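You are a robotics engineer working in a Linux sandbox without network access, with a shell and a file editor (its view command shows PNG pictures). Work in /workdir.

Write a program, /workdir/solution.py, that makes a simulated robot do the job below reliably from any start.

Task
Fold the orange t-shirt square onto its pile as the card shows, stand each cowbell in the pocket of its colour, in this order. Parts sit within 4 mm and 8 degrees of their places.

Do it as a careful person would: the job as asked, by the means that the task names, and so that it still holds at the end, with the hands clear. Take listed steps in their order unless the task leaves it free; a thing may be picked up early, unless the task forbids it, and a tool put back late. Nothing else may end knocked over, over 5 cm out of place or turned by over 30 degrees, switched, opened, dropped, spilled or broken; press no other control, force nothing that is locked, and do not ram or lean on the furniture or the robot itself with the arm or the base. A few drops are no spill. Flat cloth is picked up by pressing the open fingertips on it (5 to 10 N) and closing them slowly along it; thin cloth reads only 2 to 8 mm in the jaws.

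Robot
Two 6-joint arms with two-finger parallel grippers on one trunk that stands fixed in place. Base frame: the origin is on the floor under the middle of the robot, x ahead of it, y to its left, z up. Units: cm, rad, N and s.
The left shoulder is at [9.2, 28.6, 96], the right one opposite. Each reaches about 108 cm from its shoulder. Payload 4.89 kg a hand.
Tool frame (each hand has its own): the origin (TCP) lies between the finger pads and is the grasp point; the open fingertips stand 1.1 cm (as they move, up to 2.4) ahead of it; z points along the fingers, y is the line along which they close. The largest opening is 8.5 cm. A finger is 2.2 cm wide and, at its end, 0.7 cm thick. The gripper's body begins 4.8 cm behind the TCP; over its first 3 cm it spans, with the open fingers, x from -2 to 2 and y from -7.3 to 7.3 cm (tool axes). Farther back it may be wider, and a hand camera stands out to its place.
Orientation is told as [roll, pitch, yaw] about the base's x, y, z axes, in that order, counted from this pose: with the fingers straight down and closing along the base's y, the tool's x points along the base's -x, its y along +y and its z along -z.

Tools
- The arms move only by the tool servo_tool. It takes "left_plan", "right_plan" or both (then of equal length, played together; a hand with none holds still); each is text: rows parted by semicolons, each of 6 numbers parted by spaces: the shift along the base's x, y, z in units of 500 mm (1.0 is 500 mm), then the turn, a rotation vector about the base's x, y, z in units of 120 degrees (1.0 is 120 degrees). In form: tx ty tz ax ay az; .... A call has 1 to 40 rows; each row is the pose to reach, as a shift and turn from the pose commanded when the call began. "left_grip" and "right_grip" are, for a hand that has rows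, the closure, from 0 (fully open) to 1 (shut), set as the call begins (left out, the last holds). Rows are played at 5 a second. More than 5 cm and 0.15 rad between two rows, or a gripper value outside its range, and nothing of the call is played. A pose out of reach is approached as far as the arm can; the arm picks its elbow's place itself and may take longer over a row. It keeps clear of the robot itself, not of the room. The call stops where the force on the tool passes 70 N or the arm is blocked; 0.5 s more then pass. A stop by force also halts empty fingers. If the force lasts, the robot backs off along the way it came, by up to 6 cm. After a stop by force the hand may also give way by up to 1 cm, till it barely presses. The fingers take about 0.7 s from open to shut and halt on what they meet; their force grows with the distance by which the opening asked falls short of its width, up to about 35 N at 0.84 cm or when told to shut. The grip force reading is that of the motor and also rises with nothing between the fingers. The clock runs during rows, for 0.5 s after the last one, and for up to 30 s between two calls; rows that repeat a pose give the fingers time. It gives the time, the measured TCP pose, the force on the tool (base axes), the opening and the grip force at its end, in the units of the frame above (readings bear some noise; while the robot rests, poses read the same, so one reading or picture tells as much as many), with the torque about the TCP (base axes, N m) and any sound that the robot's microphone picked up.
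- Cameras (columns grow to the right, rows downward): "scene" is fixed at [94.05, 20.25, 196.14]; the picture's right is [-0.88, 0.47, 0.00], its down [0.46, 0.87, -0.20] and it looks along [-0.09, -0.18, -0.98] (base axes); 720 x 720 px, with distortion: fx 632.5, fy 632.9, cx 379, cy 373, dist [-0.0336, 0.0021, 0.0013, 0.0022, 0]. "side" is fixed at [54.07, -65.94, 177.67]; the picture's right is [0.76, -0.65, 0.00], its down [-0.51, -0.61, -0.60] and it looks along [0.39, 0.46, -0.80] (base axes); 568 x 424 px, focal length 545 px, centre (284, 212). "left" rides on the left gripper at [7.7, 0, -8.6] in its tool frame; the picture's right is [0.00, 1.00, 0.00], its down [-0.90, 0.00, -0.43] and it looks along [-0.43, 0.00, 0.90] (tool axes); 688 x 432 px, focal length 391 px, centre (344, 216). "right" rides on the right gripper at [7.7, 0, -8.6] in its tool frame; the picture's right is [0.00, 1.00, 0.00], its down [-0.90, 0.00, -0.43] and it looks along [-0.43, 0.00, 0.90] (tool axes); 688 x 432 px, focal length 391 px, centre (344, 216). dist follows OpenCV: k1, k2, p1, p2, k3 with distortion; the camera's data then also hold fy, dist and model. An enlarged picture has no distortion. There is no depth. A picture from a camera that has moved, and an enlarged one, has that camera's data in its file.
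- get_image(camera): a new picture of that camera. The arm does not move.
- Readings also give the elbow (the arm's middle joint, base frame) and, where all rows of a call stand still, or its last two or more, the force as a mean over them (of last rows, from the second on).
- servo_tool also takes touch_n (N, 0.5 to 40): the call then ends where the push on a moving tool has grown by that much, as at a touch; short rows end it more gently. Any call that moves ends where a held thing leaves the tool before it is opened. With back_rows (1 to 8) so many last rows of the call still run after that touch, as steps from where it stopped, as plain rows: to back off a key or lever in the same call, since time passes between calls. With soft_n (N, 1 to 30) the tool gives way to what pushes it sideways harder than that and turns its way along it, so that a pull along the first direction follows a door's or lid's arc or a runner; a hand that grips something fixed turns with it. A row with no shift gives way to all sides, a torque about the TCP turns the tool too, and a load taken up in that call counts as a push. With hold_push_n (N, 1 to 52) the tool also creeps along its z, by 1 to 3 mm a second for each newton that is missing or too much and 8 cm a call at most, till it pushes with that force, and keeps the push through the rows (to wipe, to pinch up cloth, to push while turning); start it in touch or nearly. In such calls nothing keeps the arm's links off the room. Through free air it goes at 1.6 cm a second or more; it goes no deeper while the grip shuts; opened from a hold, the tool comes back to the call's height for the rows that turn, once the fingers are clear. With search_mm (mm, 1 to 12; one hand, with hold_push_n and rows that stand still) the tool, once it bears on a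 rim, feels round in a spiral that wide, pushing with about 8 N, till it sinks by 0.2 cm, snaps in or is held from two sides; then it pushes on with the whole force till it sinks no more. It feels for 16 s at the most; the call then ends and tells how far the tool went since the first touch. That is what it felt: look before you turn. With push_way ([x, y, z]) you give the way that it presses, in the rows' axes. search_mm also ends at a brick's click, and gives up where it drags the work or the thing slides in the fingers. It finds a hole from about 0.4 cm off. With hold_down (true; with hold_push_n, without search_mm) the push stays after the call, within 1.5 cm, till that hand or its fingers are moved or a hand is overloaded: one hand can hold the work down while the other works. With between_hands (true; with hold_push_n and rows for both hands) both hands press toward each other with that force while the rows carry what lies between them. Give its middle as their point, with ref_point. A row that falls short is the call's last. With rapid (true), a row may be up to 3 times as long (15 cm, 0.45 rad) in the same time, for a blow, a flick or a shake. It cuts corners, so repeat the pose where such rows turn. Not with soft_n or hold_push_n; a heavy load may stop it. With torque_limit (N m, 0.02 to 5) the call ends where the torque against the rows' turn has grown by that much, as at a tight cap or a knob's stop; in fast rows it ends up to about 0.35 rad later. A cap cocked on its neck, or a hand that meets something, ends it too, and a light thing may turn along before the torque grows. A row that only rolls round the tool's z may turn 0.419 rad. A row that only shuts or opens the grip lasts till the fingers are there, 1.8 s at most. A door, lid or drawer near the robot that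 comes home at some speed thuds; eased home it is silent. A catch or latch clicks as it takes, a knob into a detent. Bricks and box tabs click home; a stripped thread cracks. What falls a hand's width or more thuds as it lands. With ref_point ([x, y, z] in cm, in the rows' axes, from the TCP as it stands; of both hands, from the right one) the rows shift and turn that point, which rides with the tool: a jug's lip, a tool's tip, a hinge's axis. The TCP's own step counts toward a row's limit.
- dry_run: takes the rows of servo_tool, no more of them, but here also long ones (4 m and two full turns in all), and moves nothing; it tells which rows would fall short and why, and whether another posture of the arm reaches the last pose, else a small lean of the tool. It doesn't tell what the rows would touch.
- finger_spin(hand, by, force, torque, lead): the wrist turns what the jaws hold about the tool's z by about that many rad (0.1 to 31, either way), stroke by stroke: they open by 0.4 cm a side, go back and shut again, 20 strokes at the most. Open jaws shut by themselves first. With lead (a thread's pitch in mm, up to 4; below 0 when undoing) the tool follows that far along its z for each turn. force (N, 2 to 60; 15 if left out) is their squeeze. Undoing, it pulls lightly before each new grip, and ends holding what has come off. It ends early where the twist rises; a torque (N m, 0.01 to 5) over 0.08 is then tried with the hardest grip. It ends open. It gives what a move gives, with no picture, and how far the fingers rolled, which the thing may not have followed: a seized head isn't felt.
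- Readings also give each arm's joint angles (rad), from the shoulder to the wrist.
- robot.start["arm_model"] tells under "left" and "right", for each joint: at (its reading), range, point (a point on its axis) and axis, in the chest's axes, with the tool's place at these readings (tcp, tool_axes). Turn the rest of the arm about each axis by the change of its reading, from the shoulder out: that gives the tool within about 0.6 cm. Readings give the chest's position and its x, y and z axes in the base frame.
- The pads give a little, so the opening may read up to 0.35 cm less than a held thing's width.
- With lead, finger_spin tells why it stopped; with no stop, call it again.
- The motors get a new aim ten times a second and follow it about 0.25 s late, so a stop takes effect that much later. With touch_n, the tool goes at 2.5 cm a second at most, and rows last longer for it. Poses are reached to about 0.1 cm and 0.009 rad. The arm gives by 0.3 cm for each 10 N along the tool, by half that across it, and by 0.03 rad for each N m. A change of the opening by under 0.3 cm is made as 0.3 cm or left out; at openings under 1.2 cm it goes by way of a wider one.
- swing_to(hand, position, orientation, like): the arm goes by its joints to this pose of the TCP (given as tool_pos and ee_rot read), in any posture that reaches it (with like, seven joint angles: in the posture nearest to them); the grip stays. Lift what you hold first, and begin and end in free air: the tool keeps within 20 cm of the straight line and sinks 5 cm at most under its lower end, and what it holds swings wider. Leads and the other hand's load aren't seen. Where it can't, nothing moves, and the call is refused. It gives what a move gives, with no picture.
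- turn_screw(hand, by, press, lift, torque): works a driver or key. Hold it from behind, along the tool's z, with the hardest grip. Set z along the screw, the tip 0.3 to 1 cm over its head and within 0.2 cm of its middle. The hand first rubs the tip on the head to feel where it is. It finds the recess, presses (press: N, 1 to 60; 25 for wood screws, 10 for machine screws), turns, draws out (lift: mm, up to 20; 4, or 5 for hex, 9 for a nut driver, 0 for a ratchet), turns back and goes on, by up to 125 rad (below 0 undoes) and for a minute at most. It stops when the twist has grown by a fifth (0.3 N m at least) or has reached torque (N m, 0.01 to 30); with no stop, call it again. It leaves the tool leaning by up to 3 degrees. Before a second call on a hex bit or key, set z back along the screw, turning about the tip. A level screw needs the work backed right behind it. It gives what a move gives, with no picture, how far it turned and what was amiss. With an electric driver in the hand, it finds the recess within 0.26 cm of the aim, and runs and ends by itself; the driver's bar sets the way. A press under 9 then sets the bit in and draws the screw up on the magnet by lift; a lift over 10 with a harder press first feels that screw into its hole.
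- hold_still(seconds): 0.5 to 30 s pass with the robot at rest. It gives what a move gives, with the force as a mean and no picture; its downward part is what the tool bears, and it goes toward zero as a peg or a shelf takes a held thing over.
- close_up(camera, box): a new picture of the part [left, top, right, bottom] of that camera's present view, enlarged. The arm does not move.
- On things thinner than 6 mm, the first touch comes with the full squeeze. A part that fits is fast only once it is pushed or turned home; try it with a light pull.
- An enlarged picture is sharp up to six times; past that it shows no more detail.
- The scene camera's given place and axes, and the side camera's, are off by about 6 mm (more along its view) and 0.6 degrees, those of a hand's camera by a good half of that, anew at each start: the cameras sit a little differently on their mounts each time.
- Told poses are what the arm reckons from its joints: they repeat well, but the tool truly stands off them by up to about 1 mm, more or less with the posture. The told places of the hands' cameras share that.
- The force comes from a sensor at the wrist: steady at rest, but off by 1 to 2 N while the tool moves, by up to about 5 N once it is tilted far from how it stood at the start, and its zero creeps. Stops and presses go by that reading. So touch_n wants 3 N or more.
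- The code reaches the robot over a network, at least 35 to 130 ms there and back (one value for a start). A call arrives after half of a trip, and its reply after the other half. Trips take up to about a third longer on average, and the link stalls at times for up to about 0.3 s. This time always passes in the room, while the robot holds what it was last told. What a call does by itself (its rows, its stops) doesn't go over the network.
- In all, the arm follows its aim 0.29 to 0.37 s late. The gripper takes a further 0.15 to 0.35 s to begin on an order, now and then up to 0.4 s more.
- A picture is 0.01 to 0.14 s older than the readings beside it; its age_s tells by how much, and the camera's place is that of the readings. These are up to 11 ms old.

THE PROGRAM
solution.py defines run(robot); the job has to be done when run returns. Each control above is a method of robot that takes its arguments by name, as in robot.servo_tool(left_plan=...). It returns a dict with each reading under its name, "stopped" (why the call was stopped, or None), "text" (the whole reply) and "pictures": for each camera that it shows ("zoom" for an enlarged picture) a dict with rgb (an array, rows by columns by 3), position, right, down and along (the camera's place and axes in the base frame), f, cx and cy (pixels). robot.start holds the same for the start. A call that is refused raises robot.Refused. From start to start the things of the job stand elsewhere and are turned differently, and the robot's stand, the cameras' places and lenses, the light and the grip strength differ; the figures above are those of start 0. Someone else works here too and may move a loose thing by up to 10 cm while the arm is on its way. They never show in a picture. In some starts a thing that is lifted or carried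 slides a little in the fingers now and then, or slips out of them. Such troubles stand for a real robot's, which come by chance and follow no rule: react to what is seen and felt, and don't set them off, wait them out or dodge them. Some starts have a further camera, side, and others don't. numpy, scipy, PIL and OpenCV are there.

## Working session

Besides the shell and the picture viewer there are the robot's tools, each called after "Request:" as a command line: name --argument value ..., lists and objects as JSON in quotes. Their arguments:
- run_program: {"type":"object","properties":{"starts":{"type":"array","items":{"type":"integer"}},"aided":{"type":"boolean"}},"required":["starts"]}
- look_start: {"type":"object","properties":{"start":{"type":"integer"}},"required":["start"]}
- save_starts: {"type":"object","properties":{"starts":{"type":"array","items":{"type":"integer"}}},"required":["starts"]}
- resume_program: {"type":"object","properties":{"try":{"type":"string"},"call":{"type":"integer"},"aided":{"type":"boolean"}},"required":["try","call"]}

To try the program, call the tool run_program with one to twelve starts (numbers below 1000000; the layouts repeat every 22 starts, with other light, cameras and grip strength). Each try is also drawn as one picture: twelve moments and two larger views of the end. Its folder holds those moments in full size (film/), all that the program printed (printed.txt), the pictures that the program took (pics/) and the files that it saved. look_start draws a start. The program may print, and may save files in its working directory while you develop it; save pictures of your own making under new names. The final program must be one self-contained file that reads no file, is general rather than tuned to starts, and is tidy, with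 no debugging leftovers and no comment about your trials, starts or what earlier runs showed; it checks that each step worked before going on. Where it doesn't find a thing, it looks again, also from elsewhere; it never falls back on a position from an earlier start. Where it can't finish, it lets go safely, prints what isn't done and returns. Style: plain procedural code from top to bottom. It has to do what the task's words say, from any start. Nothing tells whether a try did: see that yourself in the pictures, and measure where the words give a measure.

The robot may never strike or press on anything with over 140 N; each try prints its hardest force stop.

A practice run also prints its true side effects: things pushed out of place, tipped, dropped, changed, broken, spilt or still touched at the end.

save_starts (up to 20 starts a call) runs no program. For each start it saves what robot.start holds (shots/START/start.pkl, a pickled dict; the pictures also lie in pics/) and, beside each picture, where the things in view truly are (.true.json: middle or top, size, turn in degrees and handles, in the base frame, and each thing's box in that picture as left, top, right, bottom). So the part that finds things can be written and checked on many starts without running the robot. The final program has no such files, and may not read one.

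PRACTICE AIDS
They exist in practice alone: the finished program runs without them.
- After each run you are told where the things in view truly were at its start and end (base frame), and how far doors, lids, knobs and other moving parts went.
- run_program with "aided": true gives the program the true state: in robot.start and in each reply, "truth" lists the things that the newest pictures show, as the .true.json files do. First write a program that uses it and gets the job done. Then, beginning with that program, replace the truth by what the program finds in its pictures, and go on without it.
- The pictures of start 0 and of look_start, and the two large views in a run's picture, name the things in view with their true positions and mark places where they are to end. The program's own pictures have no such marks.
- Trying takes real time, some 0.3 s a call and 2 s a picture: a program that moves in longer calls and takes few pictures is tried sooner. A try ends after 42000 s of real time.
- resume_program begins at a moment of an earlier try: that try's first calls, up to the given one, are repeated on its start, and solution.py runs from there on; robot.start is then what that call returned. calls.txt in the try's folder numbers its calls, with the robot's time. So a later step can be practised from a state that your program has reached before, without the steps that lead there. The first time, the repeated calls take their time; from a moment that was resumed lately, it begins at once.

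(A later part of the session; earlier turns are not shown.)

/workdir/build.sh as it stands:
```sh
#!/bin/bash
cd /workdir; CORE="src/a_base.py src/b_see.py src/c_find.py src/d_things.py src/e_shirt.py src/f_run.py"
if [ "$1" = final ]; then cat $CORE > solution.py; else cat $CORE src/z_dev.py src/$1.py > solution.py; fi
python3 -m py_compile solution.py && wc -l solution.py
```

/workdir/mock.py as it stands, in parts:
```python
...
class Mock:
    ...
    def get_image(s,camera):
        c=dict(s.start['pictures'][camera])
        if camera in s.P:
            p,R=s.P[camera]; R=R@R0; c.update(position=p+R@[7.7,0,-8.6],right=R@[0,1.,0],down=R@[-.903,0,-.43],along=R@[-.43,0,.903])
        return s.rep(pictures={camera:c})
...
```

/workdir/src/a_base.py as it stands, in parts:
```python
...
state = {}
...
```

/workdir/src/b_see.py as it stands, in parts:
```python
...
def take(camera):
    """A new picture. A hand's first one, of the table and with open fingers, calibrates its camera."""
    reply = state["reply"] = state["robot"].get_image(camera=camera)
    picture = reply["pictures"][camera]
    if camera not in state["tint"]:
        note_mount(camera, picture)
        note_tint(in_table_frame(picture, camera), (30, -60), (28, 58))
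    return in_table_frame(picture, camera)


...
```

```bash
cd /workdir && cat src/e_shirt.py src/f_run.py src/x_bells.py src/z_dev.py
```

```text
# ---------------------------------------------------------------- pinching cloth

def look_at_shirt(middle, half, height, distance=50):
    """The outline of the shirt round a place; it is sought from higher up and by the other hand if need be."""
    hand = nearer_hand(np.asarray(middle))
    for hand, more in ((hand, 0), (hand, 8), (HANDS[hand == "left"], 4)):
        outline = shirt_outline(look(middle, distance + more, 12, 0.0, hand), middle, half + 2 * more, height)
        if outline is not None:
            return outline
    raise Trouble("the shirt cannot be found")


def edge_line(outline, axis, sign, low, high):
    """The straight line along one side of an outline, as its coordinate on an axis by the other coordinate."""
    marks = np.arange(low, high, 0.5)
    near = np.abs(outline[:, 1 - axis] - marks[:, None]) < 0.3
    kept = near.any(1)
    if kept.sum() < 6:
        raise Trouble("the shirt doesn't lie as it should")
    values = sign * np.where(near, sign * outline[:, axis], -np.inf).max(1)
    for _ in range(3):
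        line = np.poly1d(np.polyfit(marks[kept], values[kept], 1))
        misses = np.abs(values - line(marks))
        kept = misses < max(0.3, np.percentile(misses[kept], 85))
    return line


def extreme(outline, toward):
    """The middle of the part of an outline that lies farthest toward a bearing."""
    ahead = outline @ heading(toward)
    return outline[ahead > ahead.max() - 0.4].mean(0)


def pinch(grasps):
    """Presses open fingertips on the cloth and shuts them. Each grasp is place, turn, opening and cloth height."""
    poses = {}
    for hand, (place, turn, width, height) in grasps.items():
        turn = within_reach(hand, tips_at(place, height, turn))[1]
        poses[hand] = tips_at(place, height + 0.011 * lean_of(turn), turn, width)
    travel({hand: shifted(pose, UP * 6) for hand, pose in poses.items()}, {hand: grasps[hand][2] for hand in grasps}, hold=2)
    free = {hand: push_up(hand) for hand in poses}
    move({hand: [shifted(pose, UP * 1.5), pose] for hand, pose in poses.items()}, step=3, hold=2)
    for last in (False, False, False, True):
        lack = {hand: 7.0 - (push_up(hand) - free[hand]) for hand in poses}
        poses = {hand: shifted(pose, -UP * 0.03 * lack[hand]) for hand, pose in poses.items()}
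        if last or max(lack.values()) < 5.5:
            break
        move({hand: [pose] for hand, pose in poses.items()}, hold=2)
    play({hand: [backed(pose, (tips_ahead(0) - tips_ahead(grasps[hand][2])) * share) for share in (0.25, 0.5, 0.75, 1)]
          for hand, pose in poses.items()}, dict.fromkeys(poses, 0.0))
    if max(opening(hand) for hand in poses) > 0.9:
        set_fingers(dict.fromkeys(poses, 0.0))
    if min(opening(hand) for hand in poses) >= 0.1:
        return True
    let_go(poses)
    return False


def let_go(hands, width=3.0):
    """Opens the fingers a little and draws them off the cloth."""
    play({hand: [shifted(state["aim"][hand], UP * 0.06 * row) for row in (1, 2, 3)] for hand in hands}, dict.fromkeys(hands, width))
    move({hand: [shifted(backed(state["aim"][hand], 4), UP * rise) for rise in (2, 8)] for hand in hands})


def draw_cloth(ways, step, hold=0):
    """Moves hands that hold the cloth; each way is a pair of poses for the left and the right hand."""
    if not move({hand: [pair[index] for pair in ways] for index, hand in enumerate(HANDS)}, step=step, hold=hold):
        raise Trouble("the shirt was lost on the way")


def turned(yaw, forward=0.0, left=0.0):
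    """Fingers closing across the bearing yaw, leaned to the table's left and then away from the robot."""
    return leaning(forward, 0) @ leaning(left, 90) @ grip_turn(yaw)


# ---------------------------------------------------------------- folding

def spread_shirt(line):
    """Lifts the heap by a sleeve and the other shoulder, and draws it over the table's edge so that it lies open."""
    for _ in range(4):
        middle = state["heap"].mean(0)
        state["heap"] = shirt_outline(look(middle, 38, 8, hand="right"), middle, 22, 0.8)
        if state["heap"] is None or np.linalg.norm(state["heap"].mean(0) - middle) > 5:
            survey_cloth()
            continue
        sleeve, shoulder = heap_ends(state["heap"])
        axis = bearing(shoulder - sleeve)
        local = about_z(axis)[:2, :2]
        places = sleeve + local @ (2.2, -2.1), shoulder + local @ (-1.3, 1.0)
        if pinch({"left": (places[0], grip_turn(axis - 3.5, 15), 5.0, 0.1), "right": (places[1], grip_turn(axis + 138.5, 15), 5.0, 0.15)}):
            break
    else:
        raise Trouble("the shirt cannot be picked up")
    del state["heap"]

    def both(x, height, half, forward, inward=10):
        return tuple(tips_at((x, line + side * half), height, turned(-90 * side, forward, -inward * side)) for side in (1, -1))

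    lifted = tuple(shifted(state["aim"][hand], UP * 18) for hand in HANDS)
    draw_cloth([lifted, both(8, 34, 22, 0, 20), both(-6, 32, 22, 0), both(-5, 24, 22, 0), both(12, 16, 22, 0),
                both(29, 11, 22, 20), both(29, 8, 21, 25), both(22, 1, 20, 25)], 4.2)
    let_go(HANDS, 3.5)


def lay_face_down(line, front):
    """Lifts the shirt by one side, lays it face down along the table and folds that side in."""
    for attempt in range(3):
        outline = look_at_shirt((18, line), 30, 0.4)
        collar = outline[outline[:, 0] > outline[:, 0].max() - 2.5, 1]
        neck = np.clip((collar.max() + collar.min()) / 2, line - 2, line + 2)
        width = 4.5 + 0.5 * attempt
        hem = extreme(outline[outline[:, 0] < outline[:, 0].min() + 9], 135) + (1.4, -0.7)
        shoulder = np.array([edge_line(outline, 0, 1, neck + 12, neck + 17)(neck + 15) - 1.8 - 0.3 * attempt, neck + 15])
        if pinch({"left": (hem, grip_turn(0, 33), 3.5, 0.05), "right": (shoulder, grip_turn(0, 12), width, -0.05)}):
            break
    else:
        raise Trouble("the spread shirt cannot be picked up")
    ways = [(tips_at(hem, 10, grip_turn(0, 33)), tips_at(shoulder, 10, grip_turn(0, 12)))]
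    for share, height, half in ((0.25, 23, 15), (0.6, 36, 16.5), (1.0, 44, 17)):
        middle = (hem + shoulder) / 2 * (1 - share) + np.array([18, line + 1]) * share
        apart, turn = half * heading(180 - 90 * share), grip_turn(-90 * share)
        ways.append((tips_at(middle + apart, height, leaning(25 * (1 - share), 0) @ turn),
                     tips_at(middle - apart, height, leaning(20 * (1 - share), 45) @ turn)))
    flaps = np.array([6.05, 7.3 - width / 2])

    def both(beyond, height, forward):
        """Both hands, each this far beyond the crease and this high; these may differ between the hands."""
        return tuple(tips_at((front + x, line + 1 + 19.9 * side), z, turned(-90, forward))
                     for x, z, side in np.broadcast(beyond, height, (1, -1)))

    ways += [both(15.6, 44, 0)] + [both(x - flaps, z, forward) for x, z, forward in (
        (37.6, 43, 55), (38.6, 34.5, 55), (21.6, 17, 45), (4, 4, 45), (0, 1.3, 45))]
    draw_cloth(ways, 4.1)
    draw_cloth([both(-flaps * np.cos(share * np.pi), 1 + 0.7 * flaps * np.sin(share * np.pi) + 0.3 * share, 45 - 85 * share)
                for share in (0.25, 0.5, 0.75, 1)], 2, hold=1)
    let_go(HANDS)


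def fold_far_side(line):
    """Folds the far side and its sleeve in, by the hem's corner and the sleeve's tip."""
    for attempt in range(3):
        outline = look_at_shirt((18, line), 30, 0.4)
        collar, hem = outline[:, 1].min(), outline[:, 1].max()
        near = edge_line(outline, 0, -1, collar + 9, hem - 3)
        side = edge_line(outline, 0, 1, hem - 12, hem - 2.5)(hem - 1.5)
        corner = np.array([side - 0.75 - 0.4 * attempt, edge_line(outline, 1, 1, side - 8, side - 1.5)(side - 1) - 1.3])
        tip = extreme(outline, 0)
        grasps = {"left": (corner, grip_turn(-90), 3.5, 0.0), "right": (tip - (0.75 + 0.4 * attempt, 0), grip_turn(90), 3.5, -0.05)}
        flips, edges = (45, 45), (side, tip[0])
        if lean_of(within_reach("right", tips_at(tip, 0, grip_turn(90)))[1]) > 7:
            outward = bearing(tip - state["shoulder"]["right"][:2])
            grasps["right"] = tip - (1.4 + 0.4 * attempt, 0), grip_turn(outward, 15), 3.5, -0.05
            flips, edges = (45, 20), (side, tip[0] - 4)
        if pinch(grasps):
            break
    else:
        raise Trouble("the shirt's far side cannot be picked up")

    def over(hand, edge, flip, share):
        place = grasps[hand][0]
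        radius = (place[0] - (2 * (near(place[1]) + FOLDED[1] - 0.8) - edge + 1.9)) / 2
        height = 0.5 + 0.7 * radius * np.sin(share * np.pi) + 0.9 * share
        return tips_at(place - (radius * (1 - np.cos(share * np.pi)), 0), height, leaning(flip * share, 0) @ state["aim"][hand][1])

    draw_cloth([[over(*hold, share) for hold in zip(HANDS, edges, flips)] for share in (0.15, 0.3, 0.5, 0.7, 0.85, 1)], 3, hold=1)
    let_go(HANDS)


def fold_in_half(line):
    """Brings collar and hem together with the collar on top, which turns the print up."""
    for attempt in range(3):
        outline = look_at_shirt((13, line), 28, 0.6, 46)
        collar, hem = outline[:, 1].min(), outline[:, 1].max()
        near, far = edge_line(outline, 0, -1, collar + 9, hem - 3), edge_line(outline, 0, 1, collar + 16, hem - 3)
        middle = (near + far) / 2
        hem = edge_line(outline, 1, 1, near(hem) + 2, far(hem) - 2)(middle(hem))
        width = 4.2 + 0.4 * attempt
        places = [np.array([x, outline[np.abs(outline[:, 0] - x) < 1.1, 1].min() - 0.7 + width / 2])
                  for x in middle(collar) + np.array([7.0, -7.0])]
        order = HANDS if reaches("left", tips_at(places[0], 0, grip_turn(0, 10))) else HANDS[::-1]
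        grasps = {hand: (place, leaning(7, 90) @ grip_turn(0, lean), width, 0.1) for hand, place, lean in zip(order, places, (10, 38))}
        if pinch(grasps):
            break
    else:
        raise Trouble("the shirt's collar cannot be picked up")

    def over(hand, share):
        (x, start), turn = grasps[hand][:2]
        y = start + (hem - 0.7 - (start + width / 2 - collar) - start) * share
        flip = (42, 27)[order.index(hand)] * min(1, 2 * share)
        return tips_at((x + middle(y) - middle(start), y), 0.4 + 2 * share + 12.5 * np.sin(np.pi * share) ** 0.8, leaning(flip, -90) @ turn)

    draw_cloth([[over(hand, share) for hand in HANDS] for share in (0.04, 0.12, 0.25, 0.5, 0.75, 0.88, 0.96, 0.9999)], 3, hold=1)
    let_go(HANDS)


# ---------------------------------------------------------------- onto the pile

def find_pile():
    for distance in (42, 54):
        middle = state["pile"][0]
        pile = pile_rectangle(look(middle, distance, 8, hand="right"), middle)
        if pile is not None:
            state["pile"] = pile
            if np.linalg.norm(pile[0] - middle) < 5:
                return
    if pile is None:
        raise Trouble("the pile cannot be found")


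def approach(start):
    """The curve on which the folded shirt comes to the pile's left side: its places and the collar's bearings."""
    middle, yaw, _ = state["pile"]
    bend = middle + 0.55 * np.linalg.norm(start - middle) * heading(yaw + 90)
    shares = np.linspace(0, 1, 13)[:, None]
    places = (1 - shares) ** 2 * start + 2 * shares * (1 - shares) * bend + shares ** 2 * middle
    return places, np.array([bearing(way) + 90 for way in (1 - shares) * (bend - start) + shares * (middle - bend)])


def pressing_poses(middle, yaw, height):
    """Both shut hands on opposite corners of the folded shirt, whose collar points to the bearing yaw."""
    return tuple(tips_at(middle + 8.2 * side * heading(yaw + 50), height,
                         leaning(12, yaw + 140 + 90 * side) @ grip_turn(yaw - 45 - 90 * side)) for side in (1, -1))


def turn_folded_shirt(packet):
    """Presses on two corners of the folded shirt and slides it round, to where its way to the pile begins."""
    pile = state["pile"]
    best = (np.inf,)
    for start in grid(24, 1.5)[:, :2] + packet[0]:
        yaw = approach(start)[1][0]
        leans = [lean_of(within_reach(hand, pose)[1]) for hand, pose in zip(HANDS, pressing_poses(start, yaw, 1))] if (
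            12.5 < start[0] < 26 and start[1] < packet[0][1] - 4 and to_rectangle(start, *pile) > 17) else [90]
        cost = abs(wrap(yaw - pile[1])) / 2 + np.linalg.norm(start - pile[0]) / 3 + max(0, max(leans) - 14) + 50 * (max(leans) > 80)
        if cost < best[0]:
            best = cost, start, yaw
    _, start, yaw = best
    turn = wrap(yaw - packet[1])
    travel(dict(zip(HANDS, pressing_poses(*packet[:2], 8))), dict.fromkeys(HANDS, 0.0))
    move({hand: [pose] for hand, pose in zip(HANDS, pressing_poses(*packet[:2], 1.6))}, step=3)
    play({hand: [state["aim"][hand]] * 6 for hand in HANDS}, hold_push_n=10)
    height = np.mean([tips_of(state["aim"][hand])[2] for hand in HANDS])
    ways = [pressing_poses(packet[0] + (start - packet[0]) * share, packet[1] + turn * share, height) for share in np.linspace(0, 1, 7)[1:]]
    move({hand: [pair[index] for pair in ways] for index, hand in enumerate(HANDS)}, step=1.8, hold=1, hold_push_n=10)
    move({hand: [shifted(state["aim"][hand], UP * 9)] for hand in HANDS}, step=3)
    return start, yaw


def draw_onto_pile(packet, rise=9.0, tilt=40):
    """Pinches the folded shirt's right side, trails it onto the pile and lays that side down on the pile's edge."""
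    middle, yaw, half = packet
    place = middle - (half[1] + 0.8 - 2.5) * heading(yaw + 90)
    if not pinch({"right": (place, grip_turn(yaw), 5.0, 0.6)}):
        return False
    free = 2 * half[1] - 1.8
    slope = np.hypot(rise, 0.75 * rise)
    lead = free - slope + 0.75 * rise - half[1]
    places, yaws = approach(middle)

    def hand_at(middle, yaw, lead, height, tilt):
        return tips_at(middle - lead * heading(yaw + 90), height, leaning(tilt, yaw + 90) @ grip_turn(yaw))

    way = [hand_at(middle, yaw, half[1] - 2, 2.5, 0), hand_at(middle, yaw, half[1] - 2.5, 0.8 * rise, 20)]
    for place, yaw in zip(places[2:], yaws[2:]):
        climbed = np.clip((24 - np.linalg.norm(place - places[-1])) / 12, 0, 1)
        way.append(hand_at(place, yaw, lead, rise + PILE_HEIGHT * climbed, tilt))
    for share in (0.6, 0.3, 0.0):
        height = 1.6 + (rise - 1.6) * share
        way.append(hand_at(place, yaw, lead + (half[1] - 1.8 - lead) * (1 - share ** 2), PILE_HEIGHT + height, tilt))
    if not move({"right": way}, step=2.5, hold=1):
        raise Trouble("the folded shirt was lost on its way to the pile")
    let_go(["right"])
    return True


def put_on_pile(line):
    find_pile()
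    packet = rectangle_of(look_at_shirt((12, line + 9), 20, 1.0, 42), 90)
    middle, yaw = turn_folded_shirt(packet)
    for _ in range(3):
        if draw_onto_pile(rectangle_of(look_at_shirt(middle, 20, 1.0, 42), yaw)):
            return
    raise Trouble("the folded shirt cannot be picked up")


# ---------------------------------------------------------------- the job

def choose_workplace():
    """The line across the table about which the shirt is folded, and how far from the front edge its crease lies."""
    pile_left = box(*state["pile"], 0)[:, 1].max()
    left, right = (state["shoulder"][hand][:2] for hand in HANDS)

    def strain(line):
        def beyond(shoulder, x, y, reach):
            return max(0.0, np.linalg.norm((x, line + y) - shoulder) - reach)

        collar = min(beyond(left, 18, -21, 93) + beyond(right, 4, 18, 100),
                     1 + beyond(left, 4, -21, 98) + beyond(right, 18, 18, 97) + beyond(right, 18, -21, 94))
        return (beyond(right, 28, 15, 98) + beyond(left, 26, 19, 92) + beyond(right, 33, -9, 92) / 2 + collar
                + max(0.0, line + 54) / 3 + abs(line - (left[1] + right[1]) / 2) / 20)

    line = min(np.arange(pile_left + 28, -30, 0.5), key=strain)
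    return line, 2.4 if strain(line) < 5 else 1.4


def fold_shirt():
    line, front = choose_workplace()
    clear_area((np.array([14, line - 2]), 0.0, np.array([24, 27.5])))
    spread_shirt(line)
    lay_face_down(line, front)
    fold_far_side(line)
    fold_in_half(line)
    put_on_pile(line)


def run(robot):
    state.clear()
    state.update(robot=robot, reply=robot.start, tint={}, mount={}, seated=set())
    first_survey()
    fold_shirt()
    survey()
    put_board_back()
    seat_bells()
    travel({})

def wrap_log(name, show):
    f = globals()[name]
    def wrapped(*a, **k):
        r = f(*a, **k)
        try: show(r, *a, **k)
        except Exception as e: log('showfail', name, repr(e))
        return r
    globals()[name] = wrapped
def tb(c):
    try: return true(c + ' cowbell')
    except KeyError: return np.full(3, np.nan), 0, 0
wrap_log('survey', lambda r, *a: log('SURVEY board', state['board'][0], state['board'][1], *['%s%s%s' % (c[:3], np.round(bell_place(p), 1).tolist(), '' if stands(p) else ' LYING') for c, p in state['bells'].items()], 'seated', len(state['seated'])))
wrap_log('choose_workplace', lambda r: log('WORKPLACE', r[0], r[1], 'base y', r[0] + state['origin'][1], 'pile', *state['pile']))
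wrap_log('carry_bell', lambda r, c, *a, **k: log('CARRIED', c, r, k))
wrap_log('lower_bell', lambda r, *a: log('LOWER', r))
wrap_log('pick_bell', lambda r, c, g: log('PICK', c, None if r is None else (r[0], round(lean_of(r[1][1])), r[2], np.round(bell_place(r[3]), 1).tolist())))
def show_held(r, shot, hand, exp):
    c = min(COLOURS, key=lambda c: np.linalg.norm(tb(c)[0] - r[0] - 2.9 * UP)); t = tb(c); R = measured(hand)[1]
    log('HELD', c, 'fit-exp', (r[0] - exp[0]) @ R, 'swing', np.degrees(Rotation.from_matrix(R.T @ r[1] @ exp[1].T @ R).as_rotvec()[1]), 'true-exp', (t[0] - exp[0] - 2.9 * exp[1][:, 2]) @ R, 'tilt', t[2],
        'true-fit', (t[0] - r[0] - 2.9 * r[1][:, 2]) @ R, 'board true-fit', (true('prize board')[0][:2] - state['board'][0]) @ R[:2] if 'prize board' in DEV['truth'] else '')
wrap_log('held_bell', show_held)
wrap_log('check_pockets', lambda r: log('CHECK', r, sorted(state['seated'])))
def body():
    first_survey()
    line, front = choose_workplace()
    clear_area((np.array([14, line - 2]), 0.0, np.array([24, 27.5])))
    log('CLEARED'); take('scene')
    put_board_back()
    seat_bells()
    travel({})
def run(robot):
    robot = Proxy(robot); state.clear(); state.update(robot=robot, reply=robot.start, tint={}, mount={}, seated=set())
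    try: body()
    except Exception: log(traceback.format_exc())

# ================================================================ dev only
import os, sys, time, pickle, traceback, builtins
LOG = open('log.txt', 'a')
DEV = {'n': 0, 't0': time.time(), 'shots': [], 'truth': {}, 'img': 0}
def log(*a):
    LOG.write(' '.join(str(np.round(x, 2).tolist()) if isinstance(x, (np.ndarray, float, np.floating)) else str(x) for x in a) + '\n'); LOG.flush()
def print(*a):
    log('PRINT', *a); builtins.print(*a)
def which(): return int(os.getcwd().split('start')[-1].split('_')[0])
def callers():
    f = sys._getframe(2); out = []
    while f:
        n = f.f_code.co_name
        if n in ('run', 'run_core'): break
        if n not in ('call', 'play', 'move', '<dictcomp>', '<listcomp>', '<lambda>', 'take', 'take_core', 'wrapped'): out.append(n)
        f = f.f_back
    return '<'.join(out[:3])
def note_truth(r):
    t = r.get('truth')
    if t:
        if isinstance(t, dict): t = t['things']
        DEV['last_truth'] = t
        for x in t:
            n = x['name']
            if 'folded' in n: n = 'pile%d' % (x['centre'][2] > 76)
            DEV['truth'][n] = x
def tf(p): return (state['axes'].T @ (np.array([p[0], p[1], p[2] if len(p) > 2 else 74.]) - state['origin']))
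def true(name):
    t = DEV['truth'][name]; return tf(t['centre']), t.get('yaw', 0) - bearing(state['axes'][:, 0]), t.get('tilt', 0)
class Proxy:
    def __init__(s, r): s.r = r; s.start = r.start; s.Refused = r.Refused; note_truth(r.start)
    def __getattr__(s, name):
        def call(**k):
            r = getattr(s.r, name)(**k); DEV['n'] += 1; note_truth(r)
            if name in ('servo_tool', 'hold_still'):
                keep = state['reply']; state['reply'] = r
                hs = [h for h in HANDS if h + '_plan' in k] or HANDS
                extra = [l[:140] for l in r['text'].splitlines() if any(w in l for w in ('reach', 'clear', 'short', 'sound', 'body', 'heard'))]
                log('%03d' % DEV['n'], callers(), 't=%.1f' % r['time'], 'real=%d' % (time.time() - DEV['t0']), ('STOP ' + str(r['stopped'])[:50]) if r['stopped'] else '', extra or '',
                    *['| %s %s F%s w%.2f g%.0f' % (h[0], np.round(tips_of(measured(h), min(8.5, max(0, opening(h)))), 1).tolist(), np.round(r[h + '_contact_force'], 1).tolist(), opening(h), r[h + '_finger_force']) for h in hs])
                state['reply'] = keep
            return r
        return call
take_core = take
def take(camera, *a, **k):
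    shot = take_core(camera, *a, **k); DEV['shot'] = shot
    DEV['shots'].append(dict(n=DEV['n'], by=callers(), tag=DEV.get('tag'), shot={k: v for k, v in shot.items() if k != 'rgb'}, truth=dict(DEV['truth']), origin=state['origin'], axes=state['axes'],
                             tint=dict(state['tint']), mount=dict(state['mount']), reply={k: v for k, v in state['reply'].items() if k not in ('pictures', 'truth', 'text')}))
    pickle.dump(DEV['shots'], open('shots.pkl', 'wb'))
    return shot
def draw(name, view, marks=(), lines=()):
    o = view['rgb'].copy(); p0 = view['places'][0, 0]; sc = view['scale']
    P = lambda q: (int(round((q[1] - p0[1]) * sc)), int(round((q[0] - p0[0]) * sc)))
    for L in lines:
        cv2.polylines(o, [np.array([P(q) for q in L], np.int32)], True, (0, 255, 0), 1)
    for q in marks: cv2.circle(o, P(q), 3, (255, 0, 255), -1)
    o = np.ascontiguousarray(o[::-1, ::-1]); H, W = o.shape[:2]
    for g in range(-150, 100, 5):
        u, v = W - 1 - P((g, g))[0], H - 1 - P((g, g))[1]
        cv2.line(o, (u, H - 7), (u, H), (255, 255, 255), 1); cv2.line(o, (0, v), (7, v), (255, 255, 255), 1)
        if g % 10 == 0: cv2.putText(o, str(g), (u - 10, H - 10), 0, 0.35, (255, 255, 255), 1); cv2.putText(o, str(g), (9, v + 4), 0, 0.35, (255, 255, 255), 1)
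    DEV['img'] += 1; cv2.imwrite('s%02d_%s.jpg' % (DEV['img'], name), o[..., ::-1])
```

```bash
cd /workdir && python3 - <<'E'
import re
s=open('src/b_see.py').read()
s=s.replace('''    reply = state["reply"] = state["robot"].get_image(camera=camera)
    picture = reply["pictures"][camera]
''','''    picture = state["robot"].get_image(camera=camera)["pictures"][camera]
''')
open('src/b_see.py','w').write(s)
E
./build.sh x_bells; cat mock2.py
```

```text
1531 solution.py
"""offline audit with idealised perception: python3 mock2.py [-v] [-b] starts"""
import sys,os,time,traceback,numpy as np,cv2
from mock import Mock,K,R0,Rot
from dev_util import load,tile,save
PARTS='a_base b_see c_find d_things e_shirt f_run'.split()
def dense(P): 
    P=np.array(P+P[:1],float); r=np.concatenate([[0],np.cumsum(np.linalg.norm(np.diff(P,axis=0),axis=1))]); t=np.arange(0,r[-1],.15); return np.stack([np.interp(t,r,P[:,i]) for i in(0,1)],1)
def go(k,verbose,bells_only):
    G={}; exec(compile(''.join(open('/workdir/src/%s.py'%p).read() for p in PARTS),'core','exec'),G); st=G['state']; m=Mock(k); T=m.T; g=type('g',(),G)
    W={}; ev=[]
    def tf(n): t=T[n]; return (st['axes'].T@(np.array(t['centre'])-st['origin']))[:2],t['yaw']-g.bearing(st['axes'][:,0]) if 'yaw' in t else 0
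    def init():
        if W: return
        W['board']=tf('prize board'); W['home']=W['board']; W['bells']={c:g.bell_pose(*tf(c+' cowbell')) for c in g.COLOURS}; W['bells0']=dict(W['bells']); W['heap']=tf('orange t-shirt')[0]; W['held']=None; W['stage']=0
        PILES={0:(19,-99,14),3:(15,-98,-7),4:(21,-101,-2),5:(15,-97,9),6:(18,-92,10),7:(18,-95,-10),9:(18,-100,0),13:(22,-89,20),14:(20,-85,5),15:(18,-102,0),16:(20,-88,0),17:(20,-95,0),19:(18,-94,0),21:(18,-91,0)}
        n=[n for n in T if 'folded' in n]; W['pile']=(tf(n[0])[0],g.wrap(tf(n[0])[1]+90,180),np.array([10.9,9.1])) if n else (np.array(PILES[k%22][:2],float),PILES[k%22][2],np.array([10.9,9.1]))
    def inview(sh,p): uv=g.pixels(sh,np.array([*p,2.])); return 15<uv[0]<673 and 15<uv[1]<(420 if abs(uv[0]-344)<110 else 265)
    def spot_board(sh): init(); return W['board'] if inview(sh,W['board'][0]) else None
    def near(p): return min(W['bells'],key=lambda c:np.linalg.norm(g.bell_place(W['bells'][c])-p))
    G.update(note_mount=lambda *a:None,table_edge=(lambda f:lambda v,a:f(v,a) if 'left' not in st['tint'] and 'right' not in st['tint'] else (0.,0.))(G['table_edge']),spot_board=spot_board,fit_board=lambda *a:W['board'],pocket_colours=lambda *a:list(g.COLOURS),
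      spot_bell=lambda sh,c,*a:(1,W['bells'][c]) if inview(sh,g.bell_place(W['bells'][c])) else (0,None),spot_bell_on_board=lambda *a:(0,None),fit_bell=lambda sh,p,*a:(1,W['bells'][near(p)]),bell_colour=lambda sh,pose:near(g.bell_place(pose)),held_bell=lambda sh,h,e:e,
      pile_rectangle=lambda *a:W['pile'])
    nt=G['note_tint']; G['note_tint']=lambda sh,*a:nt(sh,*a) if sh['camera']=='scene' else st['tint'].update({sh['camera']:0})
    circle=lambda c,r:np.array([c+r*g.heading(a) for a in range(0,360,4)])
    G['cloth_bodies']=lambda sh:[dense(g.box(*W['pile'],0)[:,:2].tolist()),circle(W['heap'],9)]
    th={0:0,3:4,4:41,8:26,10:-2,11:-5,13:9,14:37,16:10,18:38,19:15,21:20}.get(k%22,20)
    G['heap_ends']=lambda o:(W['heap']+12*g.heading(90+th),W['heap']+11*g.heading(th-83))
    def shirt(sh,middle,half,h):
        s=W['stage']; L,F=W.get('line',(0,0))
        if s==0: return circle(W['heap'],10)
        if s==1: return dense([(4,15.5),(21,16),(22,22),(28,17),(32,7),(34,6),(33,0),(34,-6),(32,-7),(28,-17),(22,-22),(21,-16),(4,-16.5)])+(0,L)
        if s==2: return dense([(0,22),(24.5,22),(25,-2),(29,-2),(32.5,-9),(22,-18),(14,-21),(2,-21),(0,-18)])+(F,L)
        if s==3: return dense([(0,22),(18,22),(18,-18),(14,-21),(3,-21),(0,-18)])+(F,L)
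        if s==4: return dense([(0,22),(18.5,22),(18.5,0),(0,0)])+(F,L)
        return dense(g.box(*W['turned'],np.array([11,9.2]),0)[:,:2].tolist())
    G['shirt_outline']=shirt
    def after(name,fn):
        f=G[name]
        def w(*a,**kw): r=f(*a,**kw); fn(r,*a); return r
        G[name]=w
    for i,n in enumerate(['spread_shirt','lay_face_down','fold_far_side','fold_in_half']): after(n,lambda r,*a,i=i:W.update(stage=i+1))
    after('turn_folded_shirt',lambda r,*a:(W.update(stage=5,turned=r),ev.append('start %s yaw %.0f (pile %.0f, %.0f cm)'%(np.round(r[0]).tolist(),r[1],W['pile'][1],np.linalg.norm(r[0]-W['pile'][0])))))
    after('choose_workplace',lambda r:(W.update(line=r),ev.append('line %.1f (base %.0f) front %.1f'%(r[0],r[0]+st['origin'][1],r[1]))))
    after('clear_area',lambda r,*a:W.update(cleared=(W['board'],dict(W['bells']))))
    after('carry_bell',lambda r,c,*a:ev.append(c[:2]+('' if r else '!')))
    after('slide_board',lambda r,goal:ev.append('board'))
    pinch=G['pinch']
    def pinch2(gr):
        ev.append('P'+'/'.join('%s%d>%d'%(h[0],g.lean_of(x[1]),g.lean_of(g.within_reach(h,g.tips_at(x[0],x[3],x[1]))[1])) for h,x in gr.items())); return pinch(gr)
    G['pinch']=pinch2
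    servo=m.servo_tool
    def pose(h): p,R=m.P[h]; return st['axes'].T@(p-st['origin']),st['axes'].T@R@R0
    def servo2(**kw):
        before={h:pose(h) for h in m.P}; w0=dict(m.w); servo(**kw); stopped=None
        for h in m.P:
            H=W.get('held')
            if H and H[0]==h:
                if m.w[h]>H[2]+.2 and h+'_grip' in kw: W['held']=None
                else:
                    m.w[h]=H[2]
                    if H[1]=='board':
                        b=g.carried((np.array([*W['board'][0],0]),g.about_z(W['board'][1])),before[h],pose(h)); W['board']=(b[0][:2],W['board'][1]+g.wrap(g.bearing(b[1][:,0])-W['board'][1]))
                    else:
                        b=g.carried(W['bells'][H[1]],before[h],pose(h)); fl=1.8 if g.to_rectangle(b[0][:2],*W['board'],g.BOARD_HALF)<0 else 0
                        if b[0][2]<fl-.01: m.P[h]=(m.P[h][0]+[0,0,fl-b[0][2]],m.P[h][1]); b=g.shifted(b,g.UP*(fl-b[0][2])); stopped='touch'
                        W['bells'][H[1]]=b
            elif W and m.w[h]<w0[h]-.5:
                p=pose(h)[0]; c=near(p[:2]); caller=[f.name for f in traceback.extract_stack()]
                if 'pick_bell' in caller and p[2]<7: W['held']=(h,c,2.0 if w0[h]<5 else 3.0); m.w[h]=W['held'][2]
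                elif 'slide_board' in caller and p[2]<4: W['held']=(h,'board',6.5); m.w[h]=6.5
        return m.rep(stopped=stopped,**{h+'_contact_force':[0,0,7. if g.tips_of(pose(h))[2]<1.5 else 0] for h in m.P})
    m.servo_tool=servo2
    if bells_only:
        for n in('spread_shirt','lay_face_down','fold_far_side','fold_in_half','put_on_pile'): G[n]=lambda *a:st.pop('heap',0)
    t=time.time(); err=''
    G['print']=lambda *a:ev.append('PRINT '+' '.join(map(str,a)))
    try: G['run'](m)
    except Exception as e: err=repr(e) if isinstance(e,G['Trouble']) else traceback.format_exc()[-700:]
    print('== %d sim %.0f s, %d calls, cpu %.0f:'%(k,m.t,m.n,time.time()-t),' '.join(ev),err)
    for i in m.issues[:(99 if verbose else 5)]: print('     ',i[:150])
    im=np.full((240,400,3),60,np.uint8); P=lambda q:(np.stack([10-np.asarray(q)[...,1],72-np.asarray(q)[...,0]],-1)*3).astype(np.int32)
    poly=lambda q,c:cv2.polylines(im,[P(q)],True,c,1)
    poly(g.box((34,-61),0,(34,61),0),(200,200,200)); poly(g.box(*W['pile'],0),(255,128,0)); poly(circle(W['heap'],10),(255,128,0)); poly(g.box(*W['home'],g.BOARD_HALF,0),(120,120,120))
    if 'line' in W: poly(g.box((14,W['line'][0]-2),0,(24,27.5),0),(0,200,0))
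    b,bs=W.get('cleared',(W['board'],W['bells'])); poly(g.box(*b,g.BOARD_HALF,0),(255,255,0))
    for c in bs: poly(circle(g.bell_place(bs[c]),1.7),(255,255,255)); poly([g.bell_place(bs[c]),g.bell_place(W['bells0'][c])],(120,120,255))
    if 'turned' in W: poly(g.box(*W['turned'],(11,9),0),(255,0,255))
    cv2.putText(im,str(k),(5,15),0,.5,(255,255,0)); return im
if __name__=='__main__':
    A=sys.argv[1:]; save('/workdir/tmp/a.jpg',tile([go(int(k),'-v' in A,'-b' in A) for k in A if k[0]!='-'],5))
```

Request:
run_program --starts '[1205]' --aided true

```text
start 1205: the program ran to its end; ended at 703 s after 373 calls; force stops 0; side effects: none; picture: runs/014_start1205/film.png
truly, at the start (base frame, cm): orange t-shirt middle [90.0, -23.0, 77.5], its own corners (two of the hem, then the upper outer ends) [[88.4, -27.4, 74.3], [90.9, -24.0, 74.1], [98.5, -22.3, 74.1], [80.0, -20.1, 74.1]], the middle of its top edge [91.2, -17.6, 74.7], 20% lying open; prize board middle [52.9, 13.9, 75.2], turned 46.0 degrees; gold cowbell middle [66.7, -5.9, 76.9], turned -97.0 degrees; silver cowbell middle [61.0, 23.2, 76.9], turned -155.0 degrees; red cowbell middle [58.8, -5.5, 76.9], turned 153.0 degrees; green cowbell middle [75.8, 5.5, 76.9], turned -53.0 degrees; blue cowbell middle [47.0, 8.2, 76.9], turned 43.0 degrees
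truly, at the end (base frame, cm): orange t-shirt middle [90.0, -23.0, 77.5], its own corners (two of the hem, then the upper outer ends) [[88.4, -27.4, 74.3], [90.9, -24.0, 74.1], [98.5, -22.3, 74.1], [80.0, -20.1, 74.1]], the middle of its top edge [91.2, -17.6, 74.7], 20% lying open; prize board middle [53.0, 13.9, 75.2], turned 46.0 degrees; gold cowbell middle [60.7, 6.3, 78.7], turned -134.0 degrees; silver cowbell middle [56.9, 10.1, 78.7], turned 45.0 degrees; red cowbell middle [53.0, 13.9, 78.7], turned 45.0 degrees; green cowbell middle [87.7, 17.4, 76.9], turned -54.0 degrees; blue cowbell middle [45.2, 21.4, 78.7], turned 46.0 degrees
```

```bash
cd /workdir; grep -v '^[0-9][0-9][0-9] ' runs/014_start1205/log.txt | cut -c1-330; tail -30 runs/014_start1205/log.txt | cut -c1-220
```

```text
SURVEY board [14.67, -16.4] 0.8 sil[27.2, -15.5] gre[24.9, -38.7] blu[6.6, -16.2] gol[10.3, -40.2] red[5.1, -34.2] seated 0
WORKPLACE -39.62 1.4 base y -24.69 pile [16.34, -93.13] -4.09 [10.75, 9.27]
PICK silver ('left', 0, 2.5, [50.5, -16.0])
LOWER 0.06
CARRIED silver True {}
SURVEY board [14.65, -16.4] 0.8 gre[24.8, -38.7] blu[6.5, -16.2] gol[10.2, -40.2] red[5.1, -34.2] sil[50.8, -16.0] seated 0
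PICK green ('left', 0, 2.5, [41.5, -38.5])
LOWER 0.01
CARRIED green True {}
SURVEY board [14.65, -16.35] 0.8 gre[43.7, -39.5] LYING blu[6.5, -16.1] gol[10.3, -40.1] red[5.1, -34.2] sil[50.8, -16.1] seated 0
PICK blue ('left', 0, 2.5, [4.0, -10.0])
LOWER 0.01
CARRIED blue True {}
SURVEY board [14.67, -16.35] 0.8 gre[43.8, -39.6] LYING blu[4.1, -10.2] gol[10.3, -40.2] red[5.1, -34.2] sil[50.8, -16.1] seated 0
PICK gold ('left', 0, 2.5, [49.0, -32.5])
LOWER 0.02
CARRIED gold True {}
SURVEY board [14.7, -16.35] 0.8 gre[43.7, -39.5] LYING blu[4.1, -10.2] red[5.1, -34.2] sil[50.7, -16.1] gol[49.2, -32.6] seated 0
PICK red ('left', 0, 2.5, [50.5, -25.0])
LOWER 0.03
CARRIED red True {}
SURVEY board [14.67, -16.35] 0.8 gre[43.7, -39.6] LYING blu[4.1, -10.2] sil[50.9, -16.1] gol[49.3, -32.6] red[50.8, -25.2] seated 0
SURVEY board [42.67, -16.75] -0.2 gre[43.7, -39.5] LYING blu[4.1, -10.2] sil[50.8, -16.1] gol[49.2, -32.6] red[50.8, -25.2] seated 0
CLEARED
SURVEY board [14.78, -16.45] 0.48 gre[43.7, -39.5] LYING blu[4.0, -10.2] sil[50.8, -16.1] gol[49.2, -32.6] red[50.8, -25.2] seated 0
PICK gold ('left', 0, 2.5, [14.9, -27.2])
HELD gold fit-exp [-0.05, 0.0, 0.1] swing -0.0 true-exp [0.08, 0.06, -0.04] tilt 0 true-fit [0.13, 0.06, -0.14] board true-fit [0.03, 0.12, 0.0]
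LOWER -0.13
CARRIED gold True {'into_pocket': True}
SURVEY board [14.78, -16.43] 0.48 gol[14.9, -27.2] blu[4.1, -10.2] gre[43.8, -39.6] LYING sil[50.8, -16.0] red[50.7, -25.2] seated 1
PICK silver ('left', 0, 2.5, [14.8, -21.8])
HELD silver fit-exp [0.0, -0.0, 0.05] swing -0.0 true-exp [0.04, -0.01, -0.05] tilt 0 true-fit [0.04, -0.01, -0.1] board true-fit [-0.03, -0.09, 0.0]
LOWER 0.04
CARRIED silver True {'into_pocket': True}
SURVEY board [14.78, -16.4] 0.48 sil[14.8, -21.8] gol[14.9, -27.2] blu[4.0, -10.2] gre[43.7, -39.5] LYING red[50.8, -25.2] seated 2
PICK red ('left', 0, 2.5, [14.8, -16.4])
HELD red fit-exp [0.09, -0.0, 0.1] swing 2.0 true-exp [0.07, -0.07, -0.03] tilt 0 true-fit [0.08, -0.07, -0.13] board true-fit [-0.01, -0.07, -0.0]
LOWER -0.09
CARRIED red True {'into_pocket': True}
SURVEY board [14.78, -16.45] 0.32 sil[14.8, -21.8] gol[14.8, -27.2] red[14.8, -16.4] blu[4.0, -10.2] gre[43.7, -39.5] LYING seated 3
PICK blue ('left', 0, 2.5, [14.7, -5.6])
HELD blue fit-exp [-0.59, -0.0, 0.6] swing -2.0 true-exp [0.2, 0.08, -0.06] tilt 1 true-fit [0.69, 0.08, -0.66] board true-fit [0.18, 0.27, 0.0]
LOWER 1.26
LOWER 1.25
LOWER 1.24
LOWER 1.24
LOWER 1.27
LOWER 0.66
LOWER 1.26
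LOWER 1.22
LOWER 1.23
CARRIED blue False {'into_pocket': True}
SURVEY board [14.82, -16.42] 0.32 sil[14.9, -21.8] gol[14.9, -27.2] red[14.8, -16.4] gre[43.8, -39.5] LYING blu[14.5, -5.9] seated 3
PICK blue ('left', 0, 2.5, [14.8, -5.6])
HELD blue fit-exp [0.66, 0.0, -0.04] swing 12.0 true-exp [0.13, 0.07, -0.02] tilt 11 true-fit [0.08, 0.07, -0.05] board true-fit [0.22, 0.24, -0.0]
LOWER 1.21
LOWER 1.19
LOWER 1.09
LOWER 1.09
LOWER 1.22
LOWER 1.09
LOWER 1.23
LOWER 1.22
LOWER 0.64
CARRIED blue False {'into_pocket': True}
SURVEY board [14.78, -16.45] 0.32 sil[14.8, -21.9] gol[14.8, -27.3] red[14.8, -16.5] gre[43.7, -39.6] LYING blu[14.5, -5.5] seated 3
PICK blue ('left', 0, 2.5, [14.7, -5.7])
HELD blue fit-exp [-0.05, -0.0, 0.3] swing -0.0 true-exp [-0.03, 0.04, 0.27] tilt 0 true-fit [0.02, 0.04, -0.03] board true-fit [0.18, 0.27, 0.0]
LOWER 0.69
LOWER 0.68
LOWER 0.71
LOWER 0.67
LOWER 0.7
LOWER 0.68
LOWER 0.71
LOWER 0.71
LOWER 0.09
CARRIED blue True {'into_pocket': True}
SURVEY board [14.73, -16.4] 0.48 sil[14.8, -21.8] blu[14.6, -5.6] gol[14.8, -27.2] red[14.7, -16.4] gre[43.6, -39.5] LYING seated 4
PICK green None
CARRIED green False {}
SURVEY board [14.75, -16.42] 0.48 sil[14.8, -21.8] blu[14.7, -5.6] gol[14.8, -27.2] red[14.7, -16.4] gre[43.6, -39.6] LYING seated 4
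PICK green None
CARRIED green False {}
SURVEY board [14.75, -16.4] 0.48 sil[14.8, -21.8] blu[14.7, -5.6] gol[14.8, -27.2] red[14.7, -16.4] gre[43.7, -39.5] LYING seated 4
PICK green None
CARRIED green False {}
SURVEY board [14.78, -16.42] 0.48 sil[14.8, -21.8] blu[14.7, -5.6] gol[14.9, -27.2] red[14.8, -16.4] gre[43.7, -39.5] LYING seated 4
PICK green None
CARRIED green False {}
SURVEY board [14.75, -16.43] 0.48 sil[14.8, -21.8] blu[14.7, -5.6] gol[14.8, -27.2] red[14.7, -16.4] gre[43.7, -39.6] LYING seated 4
PICK green None
CARRIED green False {}
SURVEY board [14.82, -16.42] 0.48 sil[14.9, -21.8] blu[14.7, -5.6] gol[14.9, -27.2] red[14.8, -16.4] gre[43.8, -39.5] LYING seated 4
PICK green None
CARRIED green False {}
SURVEY board [14.75, -16.42] 0.48 sil[14.8, -21.8] blu[14.7, -5.6] gol[14.8, -27.2] red[14.7, -16.4] gre[43.7, -39.5] LYING seated 4
PICK green None
CARRIED green False {}
SURVEY board [14.75, -16.4] 0.48 sil[14.8, -21.8] blu[14.7, -5.6] gol[14.8, -27.2] red[14.7, -16.4] gre[43.7, -39.5] LYING seated 4
PICK green None
CARRIED green False {}
SURVEY board [14.73, -16.4] 0.48 sil[14.8, -21.8] blu[14.6, -5.6] gol[14.8, -27.2] red[14.7, -16.4] gre[43.6, -39.5] LYING seated 4
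PICK green None
CARRIED green False {}
SURVEY board [14.75, -16.45] 0.48 sil[14.8, -21.9] blu[14.7, -5.7] gol[14.8, -27.3] red[14.7, -16.5] gre[43.7, -39.5] LYING seated 4
PICK green None
CARRIED green False {}
SURVEY board [14.75, -16.4] 0.48 sil[14.8, -21.8] blu[14.7, -5.6] gol[14.8, -27.2] red[14.7, -16.4] gre[43.7, -39.5] LYING seated 4
PICK green None
CARRIED green False {}
SURVEY board [14.78, -16.45] 0.48 sil[14.8, -21.9] blu[14.7, -5.7] gol[14.9, -27.3] red[14.8, -16.5] gre[43.7, -39.6] LYING seated 4
PICK green None
CARRIED green False {}
SURVEY board [14.75, -16.4] 0.48 sil[14.8, -21.8] blu[14.7, -5.6] gol[14.8, -27.2] red[14.7, -16.4] gre[43.7, -39.5] LYING seated 4
PICK green None
CARRIED green False {}
SURVEY board [14.78, -16.43] 0.48 sil[14.8, -21.8] blu[14.7, -5.6] gol[14.9, -27.2] red[14.8, -16.4] gre[43.7, -39.5] LYING seated 4
PICK green None
CARRIED green False {}
SURVEY board [14.75, -16.42] 0.32 sil[14.8, -21.8] blu[14.7, -5.6] gol[14.8, -27.2] red[14.7, -16.4] gre[43.7, -39.6] LYING seated 4
PICK green None
CARRIED green False {}
SURVEY board [14.78, -16.42] 0.48 sil[14.8, -21.8] blu[14.7, -5.6] gol[14.9, -27.2] red[14.8, -16.4] gre[43.7, -39.5] LYING seated 4
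PICK green None
CARRIED green False {}
SURVEY board [14.75, -16.45] 0.48 sil[14.8, -21.9] blu[14.7, -5.7] gol[14.8, -27.3] red[14.7, -16.5] gre[43.7, -39.6] LYING seated 4
PICK green None
CARRIED green False {}
SURVEY board [14.78, -16.42] 0.48 sil[14.8, -21.8] blu[14.7, -5.6] gol[14.9, -27.2] red[14.8, -16.4] gre[43.7, -39.5] LYING seated 4
PICK green None
CARRIED green False {}
SURVEY board [14.75, -16.42] 0.48 sil[14.8, -21.8] blu[14.7, -5.6] gol[14.8, -27.2] red[14.7, -16.4] gre[43.7, -39.5] LYING seated 4
Traceback (most recent call last):
  File "solution.py", line 1530, in run
    try: body()
         ~~~~^^
  File "solution.py", line 1526, in body
    seat_bells()
    ~~~~~~~~~~^^
  File "solution.py", line 1107, in seat_bells
    raise Trouble("not in their pockets: " + ", ".join(sorted(set(COLOURS) - state["seated"])))
<run_path>.Trouble: not in their pockets: green

PICK green None
CARRIED green False {}
360 travel<look<survey t=676.5 real=1926   | l [9.4, -24.0, 42.2] F[-0.1, -0.1, 0.1] w8.48 g0
SURVEY board [14.78, -16.42] 0.48 sil[14.8, -21.8] blu[14.7, -5.6] gol[14.9, -27.2] red[14.8, -16.4] gre[43.7, -39.5] LYING seated 4
362 travel<pick_bell<carry_bell t=681.3 real=1942   | l [43.2, -39.4, 8.8] F[0.0, -0.4, 0.8] w5.60 g0
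PICK green None
CARRIED green False {}
364 travel<look<survey t=685.2 real=1953   | l [9.4, -24.0, 42.2] F[0.5, 0.0, -0.3] w8.53 g0
SURVEY board [14.75, -16.45] 0.48 sil[14.8, -21.9] blu[14.7, -5.7] gol[14.8, -27.3] red[14.7, -16.5] gre[43.7, -39.6] LYING seated 4
366 travel<pick_bell<carry_bell t=689.9 real=1965   | l [43.2, -39.4, 8.8] F[0.0, 0.1, 0.5] w5.64 g0
PICK green None
CARRIED green False {}
368 travel<look<survey t=693.8 real=1975   | l [9.4, -24.0, 42.2] F[0.7, 0.4, -0.2] w8.53 g0
SURVEY board [14.78, -16.42] 0.48 sil[14.8, -21.8] blu[14.7, -5.6] gol[14.9, -27.2] red[14.8, -16.4] gre[43.7, -39.5] LYING seated 4
370 travel<pick_bell<carry_bell t=698.6 real=1988   | l [43.2, -39.2, 8.7] F[0.0, -0.4, 0.5] w5.64 g0
PICK green None
CARRIED green False {}
372 travel<look<survey t=702.5 real=1999   | l [9.4, -24.0, 42.2] F[0.4, 0.0, 0.3] w8.53 g0
SURVEY board [14.75, -16.42] 0.48 sil[14.8, -21.8] blu[14.7, -5.6] gol[14.8, -27.2] red[14.7, -16.4] gre[43.7, -39.5] LYING seated 4
Traceback (most recent call last):
  File "solution.py", line 1530, in run
    try: body()
         ~~~~^^
  File "solution.py", line 1526, in body
    seat_bells()
    ~~~~~~~~~~^^
  File "solution.py", line 1107, in seat_bells
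    raise Trouble("not in their pockets: " + ", ".join(sorted(set(COLOURS) - state["seated"])))
<run_path>.Trouble: not in their pockets: green
```

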